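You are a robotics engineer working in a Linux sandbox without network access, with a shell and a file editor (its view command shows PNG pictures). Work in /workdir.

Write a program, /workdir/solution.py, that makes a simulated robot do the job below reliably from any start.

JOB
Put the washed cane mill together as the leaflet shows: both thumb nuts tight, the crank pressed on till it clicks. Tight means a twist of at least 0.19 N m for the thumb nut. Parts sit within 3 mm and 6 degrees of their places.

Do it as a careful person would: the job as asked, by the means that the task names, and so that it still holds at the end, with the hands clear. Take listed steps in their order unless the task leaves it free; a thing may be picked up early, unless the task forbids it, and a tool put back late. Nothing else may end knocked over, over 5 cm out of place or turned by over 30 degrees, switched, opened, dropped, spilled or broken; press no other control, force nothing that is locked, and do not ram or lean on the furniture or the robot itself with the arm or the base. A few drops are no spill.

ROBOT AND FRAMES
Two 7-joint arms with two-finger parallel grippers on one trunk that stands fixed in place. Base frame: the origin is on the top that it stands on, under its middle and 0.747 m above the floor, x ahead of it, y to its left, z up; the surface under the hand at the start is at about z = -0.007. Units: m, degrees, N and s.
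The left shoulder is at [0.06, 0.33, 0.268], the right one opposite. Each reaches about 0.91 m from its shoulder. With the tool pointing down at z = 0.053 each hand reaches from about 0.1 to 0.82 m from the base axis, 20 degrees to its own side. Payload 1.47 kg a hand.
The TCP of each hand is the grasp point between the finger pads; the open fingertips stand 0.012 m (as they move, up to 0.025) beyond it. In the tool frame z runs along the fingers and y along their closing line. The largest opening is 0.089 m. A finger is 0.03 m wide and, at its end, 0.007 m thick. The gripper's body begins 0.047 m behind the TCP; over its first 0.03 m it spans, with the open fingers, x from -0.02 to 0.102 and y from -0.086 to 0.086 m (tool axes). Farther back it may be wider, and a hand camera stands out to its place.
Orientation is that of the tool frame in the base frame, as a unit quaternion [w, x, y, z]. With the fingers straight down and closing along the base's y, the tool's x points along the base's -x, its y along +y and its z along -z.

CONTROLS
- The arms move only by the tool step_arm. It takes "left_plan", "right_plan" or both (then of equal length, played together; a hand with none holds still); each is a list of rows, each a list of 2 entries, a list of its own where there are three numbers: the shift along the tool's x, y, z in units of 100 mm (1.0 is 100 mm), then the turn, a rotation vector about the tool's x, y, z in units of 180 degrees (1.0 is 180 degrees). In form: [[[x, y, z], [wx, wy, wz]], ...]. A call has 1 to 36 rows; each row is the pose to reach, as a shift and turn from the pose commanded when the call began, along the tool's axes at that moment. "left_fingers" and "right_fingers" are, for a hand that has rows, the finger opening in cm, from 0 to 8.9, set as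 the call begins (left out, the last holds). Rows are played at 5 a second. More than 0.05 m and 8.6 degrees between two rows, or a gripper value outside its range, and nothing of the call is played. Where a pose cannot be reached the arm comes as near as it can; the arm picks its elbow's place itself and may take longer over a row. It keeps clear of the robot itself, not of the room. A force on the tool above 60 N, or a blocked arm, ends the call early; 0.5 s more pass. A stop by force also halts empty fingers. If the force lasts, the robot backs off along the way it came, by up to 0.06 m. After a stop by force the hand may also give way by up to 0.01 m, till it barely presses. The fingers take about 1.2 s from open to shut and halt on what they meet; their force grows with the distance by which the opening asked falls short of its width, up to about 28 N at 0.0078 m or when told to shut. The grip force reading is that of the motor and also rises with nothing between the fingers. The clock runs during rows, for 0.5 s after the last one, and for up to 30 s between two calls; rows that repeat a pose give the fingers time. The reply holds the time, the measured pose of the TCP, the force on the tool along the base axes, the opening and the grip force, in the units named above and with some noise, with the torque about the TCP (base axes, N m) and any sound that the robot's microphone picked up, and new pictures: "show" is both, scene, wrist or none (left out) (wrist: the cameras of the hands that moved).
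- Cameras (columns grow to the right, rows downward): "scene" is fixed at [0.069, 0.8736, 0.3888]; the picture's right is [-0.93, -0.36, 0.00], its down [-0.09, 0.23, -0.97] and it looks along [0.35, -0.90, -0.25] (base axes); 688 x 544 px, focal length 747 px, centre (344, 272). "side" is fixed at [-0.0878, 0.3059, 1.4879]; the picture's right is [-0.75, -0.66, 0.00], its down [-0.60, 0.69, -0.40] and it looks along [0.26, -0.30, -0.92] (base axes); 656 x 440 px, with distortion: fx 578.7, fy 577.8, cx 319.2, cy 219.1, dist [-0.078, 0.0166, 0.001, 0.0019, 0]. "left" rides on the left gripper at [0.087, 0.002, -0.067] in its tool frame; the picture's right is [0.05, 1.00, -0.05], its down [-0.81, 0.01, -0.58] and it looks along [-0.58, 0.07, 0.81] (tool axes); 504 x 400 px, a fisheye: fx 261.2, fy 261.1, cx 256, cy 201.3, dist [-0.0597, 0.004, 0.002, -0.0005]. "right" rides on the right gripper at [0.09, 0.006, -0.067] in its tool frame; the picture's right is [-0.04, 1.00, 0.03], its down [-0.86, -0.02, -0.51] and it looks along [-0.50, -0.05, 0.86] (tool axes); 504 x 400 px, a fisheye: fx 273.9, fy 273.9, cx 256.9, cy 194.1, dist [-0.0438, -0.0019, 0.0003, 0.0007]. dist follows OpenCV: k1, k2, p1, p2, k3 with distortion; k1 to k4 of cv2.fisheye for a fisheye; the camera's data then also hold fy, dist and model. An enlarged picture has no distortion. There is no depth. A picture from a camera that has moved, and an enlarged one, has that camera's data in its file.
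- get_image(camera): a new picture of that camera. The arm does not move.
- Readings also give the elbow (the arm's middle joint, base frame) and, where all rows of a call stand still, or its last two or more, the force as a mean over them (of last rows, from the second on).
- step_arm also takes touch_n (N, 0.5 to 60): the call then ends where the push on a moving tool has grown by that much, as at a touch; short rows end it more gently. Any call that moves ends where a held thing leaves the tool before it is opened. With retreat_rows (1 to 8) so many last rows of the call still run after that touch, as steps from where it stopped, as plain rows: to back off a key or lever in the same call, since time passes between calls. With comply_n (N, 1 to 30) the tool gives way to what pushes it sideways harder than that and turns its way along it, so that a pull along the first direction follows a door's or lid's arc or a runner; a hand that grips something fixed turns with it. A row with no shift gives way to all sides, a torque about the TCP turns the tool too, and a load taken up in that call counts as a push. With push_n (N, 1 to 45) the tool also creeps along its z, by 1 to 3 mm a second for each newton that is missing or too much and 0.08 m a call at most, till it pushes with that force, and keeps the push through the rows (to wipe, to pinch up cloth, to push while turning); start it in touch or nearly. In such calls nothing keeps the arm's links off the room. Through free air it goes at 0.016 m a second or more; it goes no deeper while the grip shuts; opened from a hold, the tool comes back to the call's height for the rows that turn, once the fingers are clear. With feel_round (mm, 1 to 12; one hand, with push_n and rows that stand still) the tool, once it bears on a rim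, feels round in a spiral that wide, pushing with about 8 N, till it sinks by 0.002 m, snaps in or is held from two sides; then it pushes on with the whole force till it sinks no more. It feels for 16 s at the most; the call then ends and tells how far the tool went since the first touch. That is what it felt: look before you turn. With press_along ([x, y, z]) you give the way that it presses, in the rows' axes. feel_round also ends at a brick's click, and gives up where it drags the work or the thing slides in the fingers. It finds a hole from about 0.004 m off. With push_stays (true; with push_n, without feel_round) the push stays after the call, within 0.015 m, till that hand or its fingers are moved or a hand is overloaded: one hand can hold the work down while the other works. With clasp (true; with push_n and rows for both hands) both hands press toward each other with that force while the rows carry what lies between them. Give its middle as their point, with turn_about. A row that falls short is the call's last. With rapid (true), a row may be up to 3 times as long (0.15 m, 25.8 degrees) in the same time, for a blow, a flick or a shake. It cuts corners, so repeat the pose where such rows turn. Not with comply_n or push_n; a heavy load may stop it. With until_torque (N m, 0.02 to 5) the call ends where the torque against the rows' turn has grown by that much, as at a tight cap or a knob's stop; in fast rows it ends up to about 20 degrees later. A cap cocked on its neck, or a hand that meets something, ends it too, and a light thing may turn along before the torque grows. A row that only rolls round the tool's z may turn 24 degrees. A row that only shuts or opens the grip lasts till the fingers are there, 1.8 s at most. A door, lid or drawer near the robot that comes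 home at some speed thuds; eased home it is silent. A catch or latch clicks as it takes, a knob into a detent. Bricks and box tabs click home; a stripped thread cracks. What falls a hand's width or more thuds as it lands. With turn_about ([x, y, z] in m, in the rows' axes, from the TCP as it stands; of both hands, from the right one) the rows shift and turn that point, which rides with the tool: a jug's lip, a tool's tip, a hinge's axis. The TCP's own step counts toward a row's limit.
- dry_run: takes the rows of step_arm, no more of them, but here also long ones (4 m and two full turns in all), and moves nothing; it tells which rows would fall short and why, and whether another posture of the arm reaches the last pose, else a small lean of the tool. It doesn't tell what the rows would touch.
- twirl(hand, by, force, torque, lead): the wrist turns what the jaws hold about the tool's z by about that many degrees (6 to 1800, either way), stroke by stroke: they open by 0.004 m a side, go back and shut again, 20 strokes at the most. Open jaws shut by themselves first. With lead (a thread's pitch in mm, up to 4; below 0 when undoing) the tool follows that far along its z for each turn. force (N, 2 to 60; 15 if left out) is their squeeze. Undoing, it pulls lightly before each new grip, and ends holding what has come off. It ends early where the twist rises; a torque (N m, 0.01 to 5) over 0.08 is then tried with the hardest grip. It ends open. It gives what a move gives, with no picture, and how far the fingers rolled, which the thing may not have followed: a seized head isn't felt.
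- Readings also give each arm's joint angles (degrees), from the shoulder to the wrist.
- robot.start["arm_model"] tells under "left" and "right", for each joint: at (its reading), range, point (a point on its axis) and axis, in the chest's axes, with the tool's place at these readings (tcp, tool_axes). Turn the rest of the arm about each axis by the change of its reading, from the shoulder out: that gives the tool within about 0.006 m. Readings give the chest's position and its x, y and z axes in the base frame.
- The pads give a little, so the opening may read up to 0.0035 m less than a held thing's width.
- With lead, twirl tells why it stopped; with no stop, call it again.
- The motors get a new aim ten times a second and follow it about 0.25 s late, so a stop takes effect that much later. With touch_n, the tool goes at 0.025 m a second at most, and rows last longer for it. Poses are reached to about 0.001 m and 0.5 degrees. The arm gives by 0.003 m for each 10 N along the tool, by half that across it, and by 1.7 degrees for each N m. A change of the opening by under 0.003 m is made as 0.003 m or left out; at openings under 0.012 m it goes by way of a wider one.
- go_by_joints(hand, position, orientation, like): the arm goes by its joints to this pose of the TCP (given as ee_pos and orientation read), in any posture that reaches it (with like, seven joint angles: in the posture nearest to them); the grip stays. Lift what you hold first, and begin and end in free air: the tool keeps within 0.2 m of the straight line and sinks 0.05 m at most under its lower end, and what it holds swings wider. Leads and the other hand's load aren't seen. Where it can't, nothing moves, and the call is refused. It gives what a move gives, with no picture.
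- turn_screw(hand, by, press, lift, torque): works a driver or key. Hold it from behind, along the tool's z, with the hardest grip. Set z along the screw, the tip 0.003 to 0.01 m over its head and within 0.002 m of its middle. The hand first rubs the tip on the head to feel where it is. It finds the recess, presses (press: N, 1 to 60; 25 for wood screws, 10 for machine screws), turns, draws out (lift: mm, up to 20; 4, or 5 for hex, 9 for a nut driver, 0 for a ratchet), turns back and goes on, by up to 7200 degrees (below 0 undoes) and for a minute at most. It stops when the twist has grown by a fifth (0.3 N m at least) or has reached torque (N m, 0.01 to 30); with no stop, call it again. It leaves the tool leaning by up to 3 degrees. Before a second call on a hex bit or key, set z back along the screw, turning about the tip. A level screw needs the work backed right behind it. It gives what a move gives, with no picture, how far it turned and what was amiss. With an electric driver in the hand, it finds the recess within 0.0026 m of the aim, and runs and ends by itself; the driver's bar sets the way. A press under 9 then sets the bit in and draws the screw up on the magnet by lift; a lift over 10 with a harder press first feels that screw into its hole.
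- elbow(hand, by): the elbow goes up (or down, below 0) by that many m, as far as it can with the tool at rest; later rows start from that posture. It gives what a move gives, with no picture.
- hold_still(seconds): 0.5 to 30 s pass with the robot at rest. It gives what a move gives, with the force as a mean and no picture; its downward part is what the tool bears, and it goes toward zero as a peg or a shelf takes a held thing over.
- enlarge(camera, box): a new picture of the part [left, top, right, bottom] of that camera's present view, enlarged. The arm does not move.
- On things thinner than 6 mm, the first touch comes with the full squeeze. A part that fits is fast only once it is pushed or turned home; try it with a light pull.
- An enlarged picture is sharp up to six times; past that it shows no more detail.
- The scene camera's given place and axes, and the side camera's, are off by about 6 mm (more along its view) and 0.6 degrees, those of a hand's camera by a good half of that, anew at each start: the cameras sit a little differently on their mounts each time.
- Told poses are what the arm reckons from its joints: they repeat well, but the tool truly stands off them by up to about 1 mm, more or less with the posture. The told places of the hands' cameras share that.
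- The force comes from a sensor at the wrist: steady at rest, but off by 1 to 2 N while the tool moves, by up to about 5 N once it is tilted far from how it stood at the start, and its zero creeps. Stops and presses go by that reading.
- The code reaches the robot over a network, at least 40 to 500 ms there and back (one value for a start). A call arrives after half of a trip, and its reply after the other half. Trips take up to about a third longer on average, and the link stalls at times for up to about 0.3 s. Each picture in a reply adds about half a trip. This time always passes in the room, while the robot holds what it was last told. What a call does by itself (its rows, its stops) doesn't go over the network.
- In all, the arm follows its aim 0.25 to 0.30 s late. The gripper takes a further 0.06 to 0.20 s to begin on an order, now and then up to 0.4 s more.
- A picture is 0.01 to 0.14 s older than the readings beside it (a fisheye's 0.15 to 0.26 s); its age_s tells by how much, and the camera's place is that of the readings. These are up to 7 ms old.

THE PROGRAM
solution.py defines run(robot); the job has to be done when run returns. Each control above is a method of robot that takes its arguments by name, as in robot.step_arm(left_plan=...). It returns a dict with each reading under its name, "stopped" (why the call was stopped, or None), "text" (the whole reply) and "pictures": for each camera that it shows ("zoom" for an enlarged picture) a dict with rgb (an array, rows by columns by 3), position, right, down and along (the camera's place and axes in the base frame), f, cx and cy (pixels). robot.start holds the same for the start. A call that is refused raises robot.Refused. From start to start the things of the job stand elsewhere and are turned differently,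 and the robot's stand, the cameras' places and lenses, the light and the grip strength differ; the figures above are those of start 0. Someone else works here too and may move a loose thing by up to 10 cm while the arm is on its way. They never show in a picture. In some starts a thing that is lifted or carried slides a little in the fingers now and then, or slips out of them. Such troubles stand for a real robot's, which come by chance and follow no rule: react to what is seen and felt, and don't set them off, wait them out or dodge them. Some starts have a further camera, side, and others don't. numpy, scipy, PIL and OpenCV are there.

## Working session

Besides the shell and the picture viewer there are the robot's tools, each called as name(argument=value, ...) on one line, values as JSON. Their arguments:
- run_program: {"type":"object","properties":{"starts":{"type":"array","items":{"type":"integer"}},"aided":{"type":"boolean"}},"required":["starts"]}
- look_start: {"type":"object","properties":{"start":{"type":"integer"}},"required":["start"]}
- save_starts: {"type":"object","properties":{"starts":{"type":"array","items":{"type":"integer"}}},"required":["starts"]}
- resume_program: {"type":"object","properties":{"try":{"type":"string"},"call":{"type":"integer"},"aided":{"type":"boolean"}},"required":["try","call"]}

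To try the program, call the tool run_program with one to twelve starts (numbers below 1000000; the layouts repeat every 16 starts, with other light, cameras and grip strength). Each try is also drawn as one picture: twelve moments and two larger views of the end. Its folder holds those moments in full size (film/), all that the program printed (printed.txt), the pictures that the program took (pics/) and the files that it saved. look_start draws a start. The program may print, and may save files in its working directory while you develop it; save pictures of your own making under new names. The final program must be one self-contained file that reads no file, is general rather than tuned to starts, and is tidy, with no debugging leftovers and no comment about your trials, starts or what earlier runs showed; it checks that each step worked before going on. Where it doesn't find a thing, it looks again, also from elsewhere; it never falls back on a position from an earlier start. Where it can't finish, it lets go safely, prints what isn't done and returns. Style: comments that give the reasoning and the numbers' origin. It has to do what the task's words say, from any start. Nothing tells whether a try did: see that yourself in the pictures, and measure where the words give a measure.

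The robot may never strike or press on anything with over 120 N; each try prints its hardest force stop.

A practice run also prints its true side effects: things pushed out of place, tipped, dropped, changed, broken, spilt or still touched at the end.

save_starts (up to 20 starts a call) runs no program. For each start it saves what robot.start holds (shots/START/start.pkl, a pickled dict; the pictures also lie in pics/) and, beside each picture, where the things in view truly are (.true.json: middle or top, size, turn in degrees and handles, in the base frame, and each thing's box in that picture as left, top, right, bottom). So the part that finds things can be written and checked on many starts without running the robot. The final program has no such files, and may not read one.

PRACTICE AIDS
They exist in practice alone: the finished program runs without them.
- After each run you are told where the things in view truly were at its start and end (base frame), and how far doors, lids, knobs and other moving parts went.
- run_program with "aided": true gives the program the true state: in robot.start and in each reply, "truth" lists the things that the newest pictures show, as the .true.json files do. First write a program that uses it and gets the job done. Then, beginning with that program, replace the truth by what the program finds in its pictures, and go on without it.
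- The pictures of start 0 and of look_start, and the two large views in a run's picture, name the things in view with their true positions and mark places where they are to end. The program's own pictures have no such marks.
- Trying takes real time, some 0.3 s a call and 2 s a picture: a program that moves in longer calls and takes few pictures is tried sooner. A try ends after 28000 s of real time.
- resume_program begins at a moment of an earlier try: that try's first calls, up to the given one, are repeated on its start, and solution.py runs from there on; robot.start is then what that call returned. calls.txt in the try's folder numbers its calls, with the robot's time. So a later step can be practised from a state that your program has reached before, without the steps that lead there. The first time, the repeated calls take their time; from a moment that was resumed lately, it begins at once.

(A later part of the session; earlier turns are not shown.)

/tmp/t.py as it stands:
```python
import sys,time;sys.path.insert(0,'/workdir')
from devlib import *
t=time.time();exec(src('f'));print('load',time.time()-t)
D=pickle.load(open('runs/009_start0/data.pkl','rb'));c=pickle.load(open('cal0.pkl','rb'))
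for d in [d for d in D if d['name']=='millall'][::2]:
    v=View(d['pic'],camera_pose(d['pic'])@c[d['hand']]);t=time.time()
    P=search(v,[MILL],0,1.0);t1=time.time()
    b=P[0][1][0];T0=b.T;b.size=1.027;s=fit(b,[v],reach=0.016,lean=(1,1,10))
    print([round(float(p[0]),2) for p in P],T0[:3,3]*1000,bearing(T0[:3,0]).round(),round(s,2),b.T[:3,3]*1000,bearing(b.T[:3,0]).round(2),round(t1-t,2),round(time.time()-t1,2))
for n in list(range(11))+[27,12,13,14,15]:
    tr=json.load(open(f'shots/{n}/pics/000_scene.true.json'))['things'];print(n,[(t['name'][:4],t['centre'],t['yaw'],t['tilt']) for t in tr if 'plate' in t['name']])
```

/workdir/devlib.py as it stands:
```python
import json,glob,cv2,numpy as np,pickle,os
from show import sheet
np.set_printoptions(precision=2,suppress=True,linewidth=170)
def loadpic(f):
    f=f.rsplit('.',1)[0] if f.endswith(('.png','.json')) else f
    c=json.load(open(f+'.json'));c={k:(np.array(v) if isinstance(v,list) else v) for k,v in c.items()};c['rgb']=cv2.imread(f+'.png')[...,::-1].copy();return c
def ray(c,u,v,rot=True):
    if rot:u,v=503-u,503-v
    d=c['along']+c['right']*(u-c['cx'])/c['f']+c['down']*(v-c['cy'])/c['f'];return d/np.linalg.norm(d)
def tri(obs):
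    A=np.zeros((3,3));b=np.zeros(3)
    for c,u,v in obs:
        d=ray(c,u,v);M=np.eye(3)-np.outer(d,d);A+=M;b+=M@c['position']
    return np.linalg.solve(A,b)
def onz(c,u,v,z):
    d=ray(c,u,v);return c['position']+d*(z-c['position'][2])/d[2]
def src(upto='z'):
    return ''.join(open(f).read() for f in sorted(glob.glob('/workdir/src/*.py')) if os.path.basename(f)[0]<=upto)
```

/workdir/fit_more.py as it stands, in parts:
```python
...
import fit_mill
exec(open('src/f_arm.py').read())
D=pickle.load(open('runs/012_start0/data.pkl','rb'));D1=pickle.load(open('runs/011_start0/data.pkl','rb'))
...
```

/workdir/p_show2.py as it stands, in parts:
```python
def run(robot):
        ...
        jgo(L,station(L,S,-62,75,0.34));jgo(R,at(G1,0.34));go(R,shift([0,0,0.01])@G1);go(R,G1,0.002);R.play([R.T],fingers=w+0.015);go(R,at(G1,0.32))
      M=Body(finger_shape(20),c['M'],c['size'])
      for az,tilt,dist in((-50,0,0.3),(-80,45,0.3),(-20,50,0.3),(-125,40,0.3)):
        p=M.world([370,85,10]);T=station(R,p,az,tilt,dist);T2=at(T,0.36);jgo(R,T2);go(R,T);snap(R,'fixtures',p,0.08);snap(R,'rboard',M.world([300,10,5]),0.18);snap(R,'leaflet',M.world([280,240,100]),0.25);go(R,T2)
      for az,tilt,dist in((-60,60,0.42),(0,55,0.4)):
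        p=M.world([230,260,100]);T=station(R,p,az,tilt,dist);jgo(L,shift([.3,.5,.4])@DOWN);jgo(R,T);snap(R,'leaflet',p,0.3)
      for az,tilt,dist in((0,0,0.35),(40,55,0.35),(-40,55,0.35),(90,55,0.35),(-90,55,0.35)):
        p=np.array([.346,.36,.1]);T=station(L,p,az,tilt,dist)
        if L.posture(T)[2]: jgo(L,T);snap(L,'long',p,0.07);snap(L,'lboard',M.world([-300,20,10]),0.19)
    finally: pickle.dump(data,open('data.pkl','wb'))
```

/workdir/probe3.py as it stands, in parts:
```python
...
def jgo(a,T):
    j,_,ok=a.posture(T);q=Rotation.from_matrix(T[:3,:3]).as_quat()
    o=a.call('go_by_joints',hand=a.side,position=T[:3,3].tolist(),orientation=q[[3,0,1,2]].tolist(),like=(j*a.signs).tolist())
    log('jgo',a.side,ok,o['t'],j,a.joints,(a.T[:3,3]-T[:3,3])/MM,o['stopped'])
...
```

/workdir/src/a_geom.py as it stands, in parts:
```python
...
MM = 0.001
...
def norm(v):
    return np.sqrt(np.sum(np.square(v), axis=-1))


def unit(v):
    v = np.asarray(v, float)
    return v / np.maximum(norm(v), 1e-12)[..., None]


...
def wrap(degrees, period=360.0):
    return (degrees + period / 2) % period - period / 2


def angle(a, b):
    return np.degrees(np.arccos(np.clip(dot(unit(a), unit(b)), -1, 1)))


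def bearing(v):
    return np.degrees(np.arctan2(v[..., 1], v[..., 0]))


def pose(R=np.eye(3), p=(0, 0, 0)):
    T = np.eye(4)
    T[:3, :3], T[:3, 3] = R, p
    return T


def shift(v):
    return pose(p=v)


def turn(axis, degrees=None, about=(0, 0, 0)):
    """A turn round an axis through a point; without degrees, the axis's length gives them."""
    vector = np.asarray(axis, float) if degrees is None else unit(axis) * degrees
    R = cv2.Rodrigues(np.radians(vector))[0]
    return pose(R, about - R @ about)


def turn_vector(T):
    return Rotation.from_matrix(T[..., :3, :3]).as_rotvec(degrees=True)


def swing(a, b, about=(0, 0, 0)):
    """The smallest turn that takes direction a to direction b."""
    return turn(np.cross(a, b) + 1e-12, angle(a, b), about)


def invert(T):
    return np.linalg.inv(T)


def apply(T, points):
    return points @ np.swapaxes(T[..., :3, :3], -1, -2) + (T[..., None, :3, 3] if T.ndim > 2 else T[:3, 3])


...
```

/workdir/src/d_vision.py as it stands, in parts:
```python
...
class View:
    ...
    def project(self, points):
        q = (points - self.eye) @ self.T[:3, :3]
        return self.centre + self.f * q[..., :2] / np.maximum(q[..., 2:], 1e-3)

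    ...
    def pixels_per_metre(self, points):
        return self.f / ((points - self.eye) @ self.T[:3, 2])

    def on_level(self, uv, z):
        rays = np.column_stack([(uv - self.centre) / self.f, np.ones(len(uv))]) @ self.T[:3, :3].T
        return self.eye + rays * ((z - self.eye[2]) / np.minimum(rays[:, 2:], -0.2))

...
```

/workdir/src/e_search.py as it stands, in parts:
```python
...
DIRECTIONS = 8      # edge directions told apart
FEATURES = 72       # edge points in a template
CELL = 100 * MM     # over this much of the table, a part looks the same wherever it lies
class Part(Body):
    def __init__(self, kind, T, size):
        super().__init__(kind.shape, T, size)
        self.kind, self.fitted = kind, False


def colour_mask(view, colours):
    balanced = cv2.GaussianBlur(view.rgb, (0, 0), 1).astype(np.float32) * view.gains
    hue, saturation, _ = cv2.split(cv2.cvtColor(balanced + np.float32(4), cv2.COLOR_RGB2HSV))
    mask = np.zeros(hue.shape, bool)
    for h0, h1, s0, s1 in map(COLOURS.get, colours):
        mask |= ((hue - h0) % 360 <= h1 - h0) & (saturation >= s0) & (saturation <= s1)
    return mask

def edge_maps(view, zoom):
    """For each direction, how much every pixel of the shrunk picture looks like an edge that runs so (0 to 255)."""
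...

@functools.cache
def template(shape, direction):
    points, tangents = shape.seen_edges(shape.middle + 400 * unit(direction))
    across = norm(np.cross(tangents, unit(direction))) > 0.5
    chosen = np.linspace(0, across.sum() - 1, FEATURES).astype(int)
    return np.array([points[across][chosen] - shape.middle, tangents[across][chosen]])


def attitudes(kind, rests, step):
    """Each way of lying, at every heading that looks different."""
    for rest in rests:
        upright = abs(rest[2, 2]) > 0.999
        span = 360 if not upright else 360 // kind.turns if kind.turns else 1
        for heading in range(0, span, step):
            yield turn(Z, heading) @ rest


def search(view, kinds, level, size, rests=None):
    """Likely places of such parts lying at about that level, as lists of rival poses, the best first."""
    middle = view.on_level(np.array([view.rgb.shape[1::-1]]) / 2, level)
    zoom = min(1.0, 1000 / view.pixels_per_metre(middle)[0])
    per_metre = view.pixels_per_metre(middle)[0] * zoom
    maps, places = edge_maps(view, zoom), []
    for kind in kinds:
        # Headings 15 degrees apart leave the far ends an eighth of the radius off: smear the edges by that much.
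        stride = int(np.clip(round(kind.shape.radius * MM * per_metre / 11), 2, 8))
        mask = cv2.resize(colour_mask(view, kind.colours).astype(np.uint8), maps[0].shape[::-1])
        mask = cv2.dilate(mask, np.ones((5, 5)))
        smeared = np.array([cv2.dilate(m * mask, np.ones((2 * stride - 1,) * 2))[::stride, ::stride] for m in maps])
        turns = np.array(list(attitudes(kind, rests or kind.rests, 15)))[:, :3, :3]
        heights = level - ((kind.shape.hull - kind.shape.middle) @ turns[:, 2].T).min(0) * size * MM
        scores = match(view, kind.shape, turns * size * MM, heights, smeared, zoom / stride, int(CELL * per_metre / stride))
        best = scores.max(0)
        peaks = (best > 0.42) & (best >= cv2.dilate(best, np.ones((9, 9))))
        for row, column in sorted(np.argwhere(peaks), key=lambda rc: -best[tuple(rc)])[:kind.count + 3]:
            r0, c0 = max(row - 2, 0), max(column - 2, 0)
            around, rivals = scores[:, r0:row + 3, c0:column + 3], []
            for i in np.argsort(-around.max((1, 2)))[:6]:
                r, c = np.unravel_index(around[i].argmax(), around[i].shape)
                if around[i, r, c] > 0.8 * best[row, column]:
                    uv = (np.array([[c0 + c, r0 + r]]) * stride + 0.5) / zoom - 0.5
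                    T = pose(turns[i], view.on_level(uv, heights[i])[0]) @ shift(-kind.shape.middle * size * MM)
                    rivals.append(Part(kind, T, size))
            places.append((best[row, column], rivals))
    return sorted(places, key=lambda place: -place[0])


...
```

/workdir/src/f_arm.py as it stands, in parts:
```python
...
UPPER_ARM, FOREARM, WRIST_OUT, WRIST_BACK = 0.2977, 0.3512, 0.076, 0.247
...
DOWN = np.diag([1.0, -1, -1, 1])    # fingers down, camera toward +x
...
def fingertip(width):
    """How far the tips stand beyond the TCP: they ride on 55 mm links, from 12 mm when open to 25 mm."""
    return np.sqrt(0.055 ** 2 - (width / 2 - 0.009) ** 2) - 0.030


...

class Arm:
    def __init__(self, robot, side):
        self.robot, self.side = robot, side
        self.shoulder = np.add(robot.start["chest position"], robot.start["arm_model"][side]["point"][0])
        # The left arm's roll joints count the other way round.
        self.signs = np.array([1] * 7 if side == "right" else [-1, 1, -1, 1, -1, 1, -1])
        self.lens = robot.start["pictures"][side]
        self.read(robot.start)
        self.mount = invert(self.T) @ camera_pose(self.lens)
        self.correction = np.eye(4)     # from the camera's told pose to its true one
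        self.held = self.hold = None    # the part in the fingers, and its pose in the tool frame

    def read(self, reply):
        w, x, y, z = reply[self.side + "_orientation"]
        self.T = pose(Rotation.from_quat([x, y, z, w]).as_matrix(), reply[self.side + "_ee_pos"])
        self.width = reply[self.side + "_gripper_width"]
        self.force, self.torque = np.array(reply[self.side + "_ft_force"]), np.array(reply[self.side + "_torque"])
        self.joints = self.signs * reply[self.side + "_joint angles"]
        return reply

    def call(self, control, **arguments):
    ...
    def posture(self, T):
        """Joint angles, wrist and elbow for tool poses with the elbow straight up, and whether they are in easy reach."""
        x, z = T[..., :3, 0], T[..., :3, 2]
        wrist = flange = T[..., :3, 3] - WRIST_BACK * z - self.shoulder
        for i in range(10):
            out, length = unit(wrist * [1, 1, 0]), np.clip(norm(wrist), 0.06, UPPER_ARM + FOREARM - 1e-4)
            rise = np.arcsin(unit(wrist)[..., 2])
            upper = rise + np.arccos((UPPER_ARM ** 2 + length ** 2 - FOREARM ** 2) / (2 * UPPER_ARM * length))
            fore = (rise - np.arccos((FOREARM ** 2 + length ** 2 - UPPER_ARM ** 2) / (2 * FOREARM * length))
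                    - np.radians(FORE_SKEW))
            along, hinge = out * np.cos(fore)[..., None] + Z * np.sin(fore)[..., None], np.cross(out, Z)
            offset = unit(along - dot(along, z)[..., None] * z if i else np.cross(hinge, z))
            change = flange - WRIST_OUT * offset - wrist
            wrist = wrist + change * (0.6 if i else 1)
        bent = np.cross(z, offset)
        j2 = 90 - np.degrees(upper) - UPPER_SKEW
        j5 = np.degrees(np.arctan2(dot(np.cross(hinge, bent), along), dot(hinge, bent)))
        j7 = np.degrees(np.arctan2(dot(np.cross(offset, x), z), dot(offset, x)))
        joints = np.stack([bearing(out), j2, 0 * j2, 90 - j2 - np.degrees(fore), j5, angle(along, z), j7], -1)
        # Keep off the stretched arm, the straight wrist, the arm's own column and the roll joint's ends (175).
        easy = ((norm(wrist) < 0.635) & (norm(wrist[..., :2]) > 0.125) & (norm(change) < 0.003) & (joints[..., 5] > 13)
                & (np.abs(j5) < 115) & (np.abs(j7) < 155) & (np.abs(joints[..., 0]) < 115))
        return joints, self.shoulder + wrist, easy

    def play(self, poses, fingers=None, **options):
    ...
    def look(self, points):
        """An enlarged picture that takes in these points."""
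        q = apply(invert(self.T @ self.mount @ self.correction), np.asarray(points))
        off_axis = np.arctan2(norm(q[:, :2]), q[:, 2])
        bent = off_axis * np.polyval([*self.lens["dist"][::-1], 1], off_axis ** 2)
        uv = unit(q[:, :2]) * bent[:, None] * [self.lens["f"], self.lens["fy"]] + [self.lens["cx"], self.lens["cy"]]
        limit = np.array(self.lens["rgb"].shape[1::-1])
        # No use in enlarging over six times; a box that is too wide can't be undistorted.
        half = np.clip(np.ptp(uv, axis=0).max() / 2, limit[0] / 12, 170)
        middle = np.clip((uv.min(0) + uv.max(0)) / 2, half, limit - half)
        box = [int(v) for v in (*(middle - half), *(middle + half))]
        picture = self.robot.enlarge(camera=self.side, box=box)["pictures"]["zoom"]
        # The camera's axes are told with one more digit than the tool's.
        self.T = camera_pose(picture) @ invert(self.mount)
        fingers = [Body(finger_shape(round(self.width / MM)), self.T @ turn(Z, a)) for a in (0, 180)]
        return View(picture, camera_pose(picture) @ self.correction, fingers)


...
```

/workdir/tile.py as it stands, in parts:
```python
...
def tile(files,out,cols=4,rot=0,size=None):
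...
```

```bash
cd /workdir; python3 - <<'E'
s=open('src/e_search.py').read()
a=s.index('def search(')
s=s[:a]+'''class Matcher:
    """Lays templates over edge maps that are smeared and thinned out by a stride."""

    def __init__(self, view, maps, zoom, stride, shape, size, level):
        self.view, self.zoom, self.shape, self.scale, self.level = view, zoom / stride, shape, size * MM, level
        smear = np.ones((max(3, 2 * stride - 1),) * 2)
        self.maps = np.array([cv2.dilate(m, smear)[::stride, ::stride] for m in maps])
        self.pad = int(2 * shape.radius + CELL / MM) // stride + 2
        self.padded = np.pad(self.maps, ((0, 0), (self.pad,) * 2, (self.pad,) * 2))

    def middles(self, turns, pixel):
        drop = ((self.shape.hull - self.shape.middle) @ turns[:, 2].T).min(0) * self.scale
        return self.view.on_level(np.tile(np.divide(pixel, self.zoom), (len(turns), 1)), self.level - drop[:, None])

    def scores(self, turns, corner, side):
        """Mean edge strength under each turned template, with its middle at each pixel of a square."""
        view, centre = self.view, np.add(corner, side / 2)
        middles = self.middles(turns, centre)
        directions = np.round(unit(np.einsum("ni,nij->nj", view.eye - middles, turns)) * 3).astype(int)
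        features = np.array([template(self.shape, tuple(d)) for d in directions.tolist()])
        features = features @ np.swapaxes(turns, 1, 2)[:, None] * self.scale
        points = view.project(middles[:, None] + features[:, 0])
        slant = np.round(bearing(view.project(middles[:, None] + features.sum(1)) - points) / 180 * DIRECTIONS)
        windows = np.lib.stride_tricks.sliding_window_view(self.padded, (side, side), (1, 2))
        at = np.clip(np.round(points * self.zoom - side / 2) + self.pad, 0, np.array(windows.shape[2:0:-1]) - 1).astype(int)
        return windows[slant.astype(int) % DIRECTIONS, at[..., 1], at[..., 0]].sum(1, dtype=np.uint16) / np.float32(255 * FEATURES)

    def everywhere(self, turns, side):
        rows, columns = self.maps.shape[1:]
        scores = np.zeros((len(turns), rows + side, columns + side), np.float32)
        for row, column in itertools.product(range(0, rows, side), range(0, columns, side)):
            near = self.maps[:, max(row - 8, 0):row + side + 8, max(column - 8, 0):column + side + 8]
            if (near.max((1, 2)) > 128).sum() >= DIRECTIONS / 2:
                scores[:, row:row + side, column:column + side] = self.scores(turns, (column, row), side)
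        return scores[:, :rows, :columns]

    def best_near(self, kind, R, uv):
        spread = [0] if not kind.turns and abs(R[2, 2]) > 0.999 else np.arange(-9, 10, 3)
        turns = np.array([turn(Z, a)[:3, :3] @ R for a in spread])
        corner = np.round(uv * self.zoom).astype(int) - 6
        scores = self.scores(turns, corner, 13)
        i, row, column = np.unravel_index(scores.argmax(), scores.shape)
        T = pose(turns[i], self.middles(turns[[i]], corner + [column, row])[0]) @ shift(-self.shape.middle * self.scale)
        return scores.max(), Part(kind, T, self.scale / MM)


def search(view, kinds, level, size, rests=None):
    """Likely places of such parts lying at about that level: for each a score and its rival poses, the best first."""
    middle = view.on_level(np.array([view.rgb.shape[1::-1]]) / 2, level)
    zoom = min(1.0, 1000 / view.pixels_per_metre(middle)[0])
    per_metre = view.pixels_per_metre(middle)[0] * zoom
    maps, places = edge_maps(view, zoom), []
    for kind in kinds:
        mask = cv2.resize(colour_mask(view, kind.colours).astype(np.uint8), maps[0].shape[::-1])
        tinted = maps * cv2.dilate(mask, np.ones((5, 5)))
        # Headings 15 degrees apart leave the far ends an eighth of the radius off: the first pass allows for that.
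        stride = int(np.clip(round(kind.shape.radius * MM * per_metre / 11), 2, 8))
        coarse, fine = (Matcher(view, tinted, zoom, s, kind.shape, size, level) for s in (stride, (stride + 2) // 4))
        turns = np.array(list(attitudes(kind, rests or kind.rests, 15)))[:, :3, :3]
        scores = coarse.everywhere(turns, int(CELL * per_metre / stride))
        best = scores.max(0)
        peaks = (best > 0.42) & (best >= cv2.dilate(best, np.ones((9, 9))))
        for row, column in sorted(np.argwhere(peaks), key=lambda rc: -best[tuple(rc)])[:kind.count + 3]:
            around = scores[:, max(row - 2, 0):row + 3, max(column - 2, 0):column + 3].max((1, 2))
            rivals = sorted((fine.best_near(kind, turns[i], np.array([column, row]) / coarse.zoom)
                             for i in np.argsort(-around)[:10] if around[i] > 0.8 * around.max()), key=lambda r: -r[0])
            distinct = []
            for score, part in rivals:
                if score > 0.8 * rivals[0][0] and all(part.turned_from(other.T) > 15 for other in distinct):
                    distinct.append(part)
            places.append((rivals[0][0], distinct))
    return sorted(places, key=lambda place: -place[0])


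'''
s=s.replace('''        self.kind, self.fitted = kind, False
''','''        self.kind, self.fitted = kind, False

    def turned_from(self, T):
        """Degrees between this pose and T, not counting turns that leave the part looking the same."""
        lean = angle(self.T[:3, 2], T[:3, 2])
        if not self.kind.turns or lean > 90:
            return lean
        spin = turn_vector(invert(T) @ swing(self.T[:3, 2], T[:3, 2]) @ self.T)[2]
        return np.hypot(lean, wrap(spin, 360 / self.kind.turns))
''')
open('src/e_search.py','w').write(s)

s=open('src/f_arm.py').read()
s=s.replace('''class Arm:
''','''@functools.cache
def hand_balls(width_mm, gap_mm):
    """The hand as balls (x, y, z, radius; tool frame, m), open by a gap on each side of a part that wide.
    The first ten are the fingertips. The radii hold the clearance wanted: 0.7 mm at the pads, 3 mm elsewhere."""
    tip, y = fingertip(width_mm * MM) / MM, width_mm / 2 + gap_mm
    half = [(x, y + 3, tip - back, 3.7) for back in (3, 10, 18, 27, 37) for x in (-12.5, -6, 0, 6, 12.5)]
    half += [(x, y + 8, tip - back, 7) for back in (13, 23, 33, 44) for x in (-3, 3)]
    half += [(0, y + 12, tip - 48, 12), (0, y + 26, tip - 61, 12), (0, y + 39, tip - 73, 14), (0, 50, -72, 14)]
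    half += [(x, across, -59, 15) for x in (-12, 12) for across in (10, 24, 38)]
    half += [(0, 24, -78, 30), (0, 18, -105, 36), (0, 13, -135, 41), (-45, 7, -93, 16), (-45, 7, -110, 16)]
    balls = [(x, side * y, z, r) for x, y, z, r in half for side in (-1, 1)]
    balls += [(0, 0, -175, 45), (0, 0, -210, 45), (0, 0, -247, 52), (48, 0, -114, 12), (66, 0, -102, 12)]
    return np.array(balls) * MM


class Arm:
''')
s=s.replace('''        self.shoulder = np.add(robot.start["chest position"], robot.start["arm_model"][side]["point"][0])
''','''        self.model, self.chest = robot.start["arm_model"][side], np.array(robot.start["chest position"])
        self.shoulder = self.chest + self.model["point"][0]
''')
s=s.replace('''        self.held = self.hold''','''        self.gains = np.ones(3)         # take the colour cast out of this camera's pictures
        self.parked = False
        self.held = self.hold''')
s=s.replace("Joint angles, wrist and elbow for tool poses with the elbow straight up, and whether they are in easy reach.","Joint angles for tool poses with the elbow straight up, whether they are in easy reach, and points along the forearm.")
s=s.replace('''        # Keep off the stretched arm, the straight wrist, the arm's own column and the roll joint's ends (175).
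        easy = ((norm(wrist) < 0.635) & (norm(wrist[..., :2]) > 0.125) & (norm(change) < 0.003) & (joints[..., 5] > 13)
                & (np.abs(j5) < 115) & (np.abs(j7) < 155) & (np.abs(joints[..., 0]) < 115))
        return joints, self.shoulder + wrist, easy
''','''        # Keep off the stretched and the folded arm, the straight wrist, the own column and the joints' ends.
        easy = ((norm(wrist) < 0.635) & (norm(wrist[..., :2]) > 0.125) & (norm(change) < 0.003)
                & np.all((joints > [-115, -90, -1, 0, -125, 13, -155]) & (joints < [115, 100, 1, 176, 125, 150, 155]), axis=-1))
        elbow = UPPER_ARM * (out * np.cos(upper)[..., None] + Z * np.sin(upper)[..., None])
        return joints, easy, self.shoulder + np.array([wrist + share * (elbow - wrist) for share in (0, 0.2, 0.4, 0.6, 0.8, 1)])

    def tool_at(self, joints):
        T = pose(np.transpose(self.model["tool_axes"]), self.model["tcp"])
        for point, axis, degrees in reversed(list(zip(self.model["point"], self.model["axis"],
                                                      self.signs * joints - self.model["at"]))):
            T = turn(axis, degrees, np.array(point)) @ T
        return shift(self.chest) @ T

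    def balls(self, T, width, gap=0.0):
        """Middles and radii of the balls that stand for the hand, its camera and the forearm."""
        hand, forearm = hand_balls(round(width / MM), round(gap / MM)), self.posture(T)[2]
        camera = apply(T @ self.mount, -0.013 * Z)
        return np.vstack([apply(T, hand[:, :3]), camera, forearm]), np.r_[hand[:, 3], 0.022, [0.055] * len(forearm)]

    def swing_to(self, T):
        """By the joints, which also puts the elbow back up: under rows alone it drifts sideways."""
        x, y, z, w = Rotation.from_matrix(T[:3, :3]).as_quat().tolist()
        return self.call("go_by_joints", hand=self.side, position=T[:3, 3].tolist(), orientation=[w, x, y, z],
                         like=(self.signs * self.posture(T)[0]).tolist())
''')
s=s.replace("@ self.correction, fingers)","@ self.correction, fingers, self.gains)")
open('src/f_arm.py','w').write(s)
E
sed -i 's/j,_,ok=a.posture/j,ok,_=a.posture/' probe3.py; sed -i 's/L.posture(T)\[2\]/L.posture(T)[1]/' p_show2.py
export OPENBLAS_NUM_THREADS=1; sed -i '/^for n in list/,$d' /tmp/t.py; cat >> /tmp/t.py <<'E'
class Rb: start=pickle.load(open('shots/3/start.pkl','rb'))
for s in('left','right'):
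    a=Arm(Rb,s)
    for k in range(3):
        T=shift([.4,.1*k-.1,.2])@turn([20,-30,10*k])@turn(Z,40)@DOWN;j,ok,_=a.posture(T);F=a.tool_at(j);print(s,ok,j,(F-T)[:3,3]*1000,turn_vector(F@invert(T)))
E
python3 /tmp/t.py
```

```text
load 0.30872654914855957
[0.77, 0.33, 0.32, 0.27] [ 329.9  -135.66   -0.  ] -99.0 0.87 [ 330.37 -137.57   -6.32] -99.32 0.67 0.16
[0.45, 0.25, 0.22] [ 330.52 -133.88   -0.  ] -102.0 0.78 [ 329.97 -137.91   -6.66] -99.45 0.5 0.14
[0.67] [ 333.53 -137.94   -0.  ] -99.0 0.77 [ 330.75 -137.89   -6.48] -99.39 0.1 0.11
[0.76, 0.49, 0.31] [ 326.14 -140.62   -0.  ] -99.0 0.8 [ 329.84 -136.7    -6.93] -99.4 0.04 0.12
[0.67, 0.49, 0.3, 0.28] [ 326.35 -140.87   -0.  ] -99.0 0.8 [ 330.16 -138.01   -6.7 ] -99.42 0.04 0.12
[0.64, 0.31, 0.31, 0.25] [ 331.01 -136.75   -0.  ] -99.0 0.84 [ 330.42 -138.16   -6.5 ] -99.39 0.04 0.14
[0.4, 0.22] [ 333.8  -135.67   -0.  ] -102.0 0.8 [ 330.42 -138.5    -7.16] -99.43 0.04 0.14
[0.67, 0.25, 0.24] [ 331.85 -137.16   -0.  ] -99.0 0.83 [ 330.54 -138.25   -6.31] -99.39 0.04 0.11
[0.68, 0.34, 0.27, 0.26] [ 329.74 -144.12   -0.  ] -99.0 0.81 [ 330.13 -138.68   -6.46] -99.45 0.04 0.15
[0.7, 0.43, 0.31, 0.18] [ 325.83 -131.79   -0.  ] -99.0 0.73 [ 330.3  -138.05   -6.75] -99.41 0.2 0.12
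left True [ -65.19   19.82    0.    100.63   38.05   70.64 -121.79] [-0.1   0.22  0.21] [ 0.01 -0.   -0.  ]
left True [ -59.41    5.88    0.    119.15   39.3    66.73 -129.59] [-0.12  0.22  0.16] [ 0.01 -0.   -0.  ]
left True [ -51.39   -7.19   -0.    134.24   40.62   63.63 -134.18] [-0.15  0.21  0.11] [ 0.01 -0.   -0.  ]
right False [ 34.06 -27.1   -0.   164.14  -1.82   6.91  -4.21] [-1.03  0.92  0.25] [ 0.   -0.01  0.  ]
right False [ 42.21 -12.86  -0.   151.74 -20.94   5.52  12.09] [-2.44  1.29 -0.24] [ 0.01 -0.01  0.  ]
right False [ 49.81   0.89   0.   136.28 -25.53   7.86  13.35] [-0.27 -0.18  0.37] [ 0.01 -0.01  0.  ]
```

```bash
cd /workdir && ls && wc -l src/*.py
```

```text
cal0.pkl
cal0.py
cal0_old.pkl
crank0.pkl
devlib.py
dimfit.py
fit_crank.py
fit_mill.py
fit_mill2.py
fit_more.py
fit_parts.py
mill_fit.pkl
mosaic.py
p_show.py
p_show2.py
pics
probe2.py
probe3.py
probe_base.py
runs
shots
show.py
solution.py
src
start0
survey_probe.py
tile.py
v
   83 src/a_geom.py
  208 src/b_solids.py
  117 src/c_parts.py
  130 src/d_vision.py
  139 src/e_search.py
  160 src/f_arm.py
  837 total
```

```bash
cd /workdir && cat src/a_geom.py src/b_solids.py
```

```text
import functools
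import itertools

import cv2
import numpy as np
from scipy.optimize import least_squares
from scipy.spatial import ConvexHull
from scipy.spatial.transform import Rotation

cv2.setNumThreads(1)

MM = 0.001
X, Y, Z = np.eye(3)


# ----------------------------------------------------------------------------
# Poses: 4 x 4 matrices, metres and degrees
# ----------------------------------------------------------------------------

def norm(v):
    return np.sqrt(np.sum(np.square(v), axis=-1))


def unit(v):
    v = np.asarray(v, float)
    return v / np.maximum(norm(v), 1e-12)[..., None]


def dot(a, b):
    return np.sum(a * b, axis=-1)


def wrap(degrees, period=360.0):
    return (degrees + period / 2) % period - period / 2


def angle(a, b):
    return np.degrees(np.arccos(np.clip(dot(unit(a), unit(b)), -1, 1)))


def bearing(v):
    return np.degrees(np.arctan2(v[..., 1], v[..., 0]))


def pose(R=np.eye(3), p=(0, 0, 0)):
    T = np.eye(4)
    T[:3, :3], T[:3, 3] = R, p
    return T


def shift(v):
    return pose(p=v)


def turn(axis, degrees=None, about=(0, 0, 0)):
    """A turn round an axis through a point; without degrees, the axis's length gives them."""
    vector = np.asarray(axis, float) if degrees is None else unit(axis) * degrees
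    R = cv2.Rodrigues(np.radians(vector))[0]
    return pose(R, about - R @ about)


def turn_vector(T):
    return Rotation.from_matrix(T[..., :3, :3]).as_rotvec(degrees=True)


def swing(a, b, about=(0, 0, 0)):
    """The smallest turn that takes direction a to direction b."""
    return turn(np.cross(a, b) + 1e-12, angle(a, b), about)


def invert(T):
    return np.linalg.inv(T)


def apply(T, points):
    return points @ np.swapaxes(T[..., :3, :3], -1, -2) + (T[..., None, :3, 3] if T.ndim > 2 else T[:3, 3])


def blend(A, B, share):
    R = turn(turn_vector(B @ invert(A)) * share) @ A
    return pose(R[:3, :3], A[:3, 3] + share * (B[:3, 3] - A[:3, 3]))


# ----------------------------------------------------------------------------
# Solids. One description serves twice: its signed distance tells what a hand
# would hit and what hides what, and its edges are fitted to the pictures.
# Lengths in this section are millimetres.
# ----------------------------------------------------------------------------

class Convex:
    """The hull of some corners, or several copies of it spaced evenly round z."""

    def __init__(self, corners, frame=np.eye(4), copies=1, drawn=True):
        corners = np.array(corners, float)
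        self.middle, self.half = (corners.min(0) + corners.max(0)) / 2, np.ptp(corners, axis=0) / 2
        self.frame, self.inverse, self.copies, self.drawn = frame, invert(frame), copies, drawn
        hull = ConvexHull(corners)
        planes = hull.equations
        self.slanted = np.unique(planes[np.abs(planes[:, :3]).max(1) < 0.9999].round(4), axis=0)
        creases = {tuple(sorted(set(hull.simplices[i]) & set(hull.simplices[k])))
                   for i, beside in enumerate(hull.neighbors) for k in beside if planes[i, :3] @ planes[k, :3] < 0.95}
        self.creases = corners[np.array(sorted(creases))]

    def distance(self, points):
        q = apply(self.inverse, points)
        if self.copies > 1:
            r, a = np.hypot(q[:, 0], q[:, 1]), np.radians(wrap(bearing(q), 360 / self.copies))
            q = np.column_stack([r * np.cos(a), r * np.sin(a), q[:, 2]])
        x, y, z = (np.abs(q[:, i] - self.middle[i]) - self.half[i] for i in range(3))
        outside = np.sqrt(np.maximum(x, 0) ** 2 + np.maximum(y, 0) ** 2 + np.maximum(z, 0) ** 2)
        d = outside + np.minimum(np.maximum(np.maximum(x, y), z), 0)
        for plane in self.slanted:
            d = np.maximum(d, q @ plane[:3] + plane[3])
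        return d

    def edges(self, step):
        points, tangents = [], []
        for a, b in self.creases:
            n = int(norm(b - a) / step + 0.1)
            points += [a + (b - a) * (i + 1) / (n + 1) for i in range(n)]
            tangents += [unit(b - a)] * n
        frames = [self.frame @ turn(Z, 360 * i / self.copies) for i in range(self.copies)]
        points, tangents = np.reshape(points, (-1, 3)), np.reshape(tangents, (-1, 3))
        return (np.vstack([apply(F, points) for F in frames]),
                np.vstack([tangents @ F[:3, :3].T for F in frames]))

    def outline(self, eye, step):
        return np.zeros((0, 3)), np.zeros((0, 3))


def box(x, y, z, frame=np.eye(4), drawn=True):
    return Convex(list(itertools.product(x, y, z)), frame, drawn=drawn)


class Lathe:
    """A turned solid; its section is a list of (radius, height), counterclockwise."""

    CELL = 0.15

    def __init__(self, section, frame=np.eye(4), drawn=True):
        self.section = np.array(section, float)
        self.frame, self.inverse, self.drawn = frame, invert(frame), drawn
        self.sides = [(a, b) for a, b in zip(self.section, np.roll(self.section, -1, 0)) if a[0] + b[0] > 0]
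        self.low, self.high = np.array([0, self.section[:, 1].min() - 2]), self.section.max(0) + 2
        self.table = None

    def tabulate(self):
        r, z = np.meshgrid(*(np.arange(lo, hi + self.CELL, self.CELL, dtype=np.float32)
                             for lo, hi in zip(self.low, self.high)), indexing="ij")
        nearest, inside = np.full(r.shape, 1e3, np.float32), np.zeros(r.shape, bool)
        for (r0, z0), (r1, z1) in self.sides:
            dr, dz = r1 - r0, z1 - z0
            t = np.clip(((r - r0) * dr + (z - z0) * dz) / (dr * dr + dz * dz), 0, 1)
            nearest = np.minimum(nearest, np.hypot(r - r0 - t * dr, z - z0 - t * dz))
            if dz:
                inside ^= ((z0 > z) != (z1 > z)) & (r < r0 + (z - z0) * dr / dz)
        self.table = np.where(inside, -nearest, nearest).astype(np.float32)

    def distance(self, points):
        if self.table is None:
            self.tabulate()
        q = apply(self.inverse, points)
        r, z = np.sqrt(q[:, 0] ** 2 + q[:, 1] ** 2), q[:, 2]
        rc, zc = np.minimum(r, self.high[0]), np.clip(z, self.low[1], self.high[1])
        near = self.table[(rc / self.CELL + 0.5).astype(int), ((zc - self.low[1]) / self.CELL + 0.5).astype(int)]
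        beyond = np.sqrt((r - rc) ** 2 + (z - zc) ** 2)
        return np.where(beyond > 0, np.maximum(np.sqrt(near ** 2 + beyond ** 2), beyond + 2), near)

    def placed(self, r, z, azimuth, tangent):
        points = np.column_stack([r * np.cos(azimuth), r * np.sin(azimuth), z + 0 * azimuth])
        return apply(self.frame, points), np.column_stack(tangent) @ self.frame[:3, :3].T

    def edges(self, step):
        rings = []
        for r, z in self.section[self.section[:, 0] > 0]:
            a = np.linspace(0, 2 * np.pi, max(16, int(2 * np.pi * r / step)), endpoint=False)
            rings.append(self.placed(r, z, a, (-np.sin(a), np.cos(a), 0 * a)))
        return [np.vstack(part) for part in zip(*rings)]

    def outline(self, eye, step):
        """The lines along which the outer faces turn away from the eye."""
        e = apply(self.inverse, eye)
        lines = [(np.zeros((0, 3)), np.zeros((0, 3)))]
        for a, b in self.sides:
            n = int(norm(b - a) / step)
            dr, dz = unit(b - a)
            if n and dz > 0.3:
                r, z = (a + ((np.arange(n) + 1) / (n + 1))[:, None] * (b - a)).T
                cosine = (r + dr / dz * (e[2] - z)) / max(np.hypot(e[0], e[1]), 1e-6)
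                ok = np.abs(cosine) < 0.95
                for sign in (-1, 1):
                    az = np.arctan2(e[1], e[0]) + sign * np.arccos(cosine[ok])
                    lines.append(self.placed(r[ok], z[ok], az, (dr * np.cos(az), dr * np.sin(az), dz + 0 * az)))
        return [np.vstack(part) for part in zip(*lines)]


def rod(radius, z0, z1, x=0.0, y=0.0, frame=np.eye(4), drawn=True):
    return Lathe([(0, z0), (radius, z0), (radius, z1), (0, z1)], frame @ shift((x, y, 0)), drawn)


def bore(radius, z0, z1, x=0.0, y=0.0, frame=np.eye(4)):
    """A round hole. It cuts 1 mm beyond its rims, so that no skin is left over its mouth."""
    hole = rod(radius, z0, z1, x, y, frame)
    hole.distance = rod(radius, z0 - 1, z1 + 1, x, y, frame).distance
    return hole


def slot(x, y, z):
    hole = box(x, y, z)
    hole.distance = box(x, y, (z[0], z[1] + 1)).distance
    return hole


class Shape:
    """Solids joined together, less their bores; step is the spacing of the edge points."""

    def __init__(self, solids, bores=(), step=2.0):
        self.solids, self.bores, self.step = solids, bores, step
        every = [(s.drawn, *s.edges(step)) for s in (*solids, *bores)]
        self.hull = np.vstack([p for _, p, _ in every])
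        self.low, self.high = self.hull.min(0), self.hull.max(0)
        self.middle = (self.low + self.high) / 2
        self.radius = norm(self.hull - self.middle).max()
        drawn = np.concatenate([np.full(len(p), d) for d, p, _ in every]) & (self.distance(self.hull) > -0.2)
        self.points, self.tangents = self.hull[drawn], np.vstack([t for _, _, t in every])[drawn]

    def distance(self, points):
        d = self.solids[0].distance(points)
        for solid in self.solids[1:]:
            d = np.minimum(d, solid.distance(points))
        for bore in self.bores:
            d = np.maximum(d, -bore.distance(points))
        return d

    def hides(self, points, eye, margin=-0.15):
        """Which points have this shape (grown by margin) between them and the eye."""
        rays = unit(eye - points) + 1e-12
        a, b = (self.low - 1 - margin - points) / rays, (self.high + 1 + margin - points) / rays
        t = np.maximum(np.minimum(a, b).max(1), 0.5)
        end = np.minimum(np.maximum(a, b).min(1), norm(eye - points))
        hidden = np.zeros(len(points), bool)
        live = np.flatnonzero(t < end)
        for i in range(40):
            if not len(live):
                break
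            d = self.distance(points[live] + t[live, None] * rays[live]) - margin
            hidden[live[d < 0]] = True
            t[live] += np.maximum(d, 0.5 + 0.12 * i)
            live = live[(d >= 0) & (t[live] < end[live])]
        return hidden

    def seen_edges(self, eye):
        lines = [(self.points, self.tangents)] + [s.outline(eye, self.step) for s in self.solids if s.drawn]
        points, tangents = (np.vstack(part) for part in zip(*lines))
        seen = ~self.hides(points, eye)
        return points[seen], tangents[seen]


class Body:
    """A shape standing somewhere; size is this kit's size against the nominal drawing."""

    def __init__(self, shape, T, size=1.0):
        self.shape, self.T, self.size = shape, T, size

    def world(self, points):
        return apply(self.T, np.asarray(points, float) * (self.size * MM))

    def local(self, points):
        return (points - self.T[:3, 3]) @ self.T[:3, :3] / (self.size * MM)

    @property
    def middle(self):
        return self.world(self.shape.middle)

    @property
    def radius(self):
        return self.shape.radius * self.size * MM

    def distance(self, points, within=0.06):
        """Signed distance in metres; beyond `within`, that of the bounding box will do."""
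        q = self.local(points)
        d = norm(np.maximum(np.maximum(self.shape.low - q, q - self.shape.high), 0))
        near = d * (self.size * MM) < within
        if near.any():
            d[near] = self.shape.distance(q[near])
        return d * (self.size * MM)

    def hides(self, points, eye, margin=1.0):
        return self.shape.hides(self.local(points), self.local(eye), margin)
```

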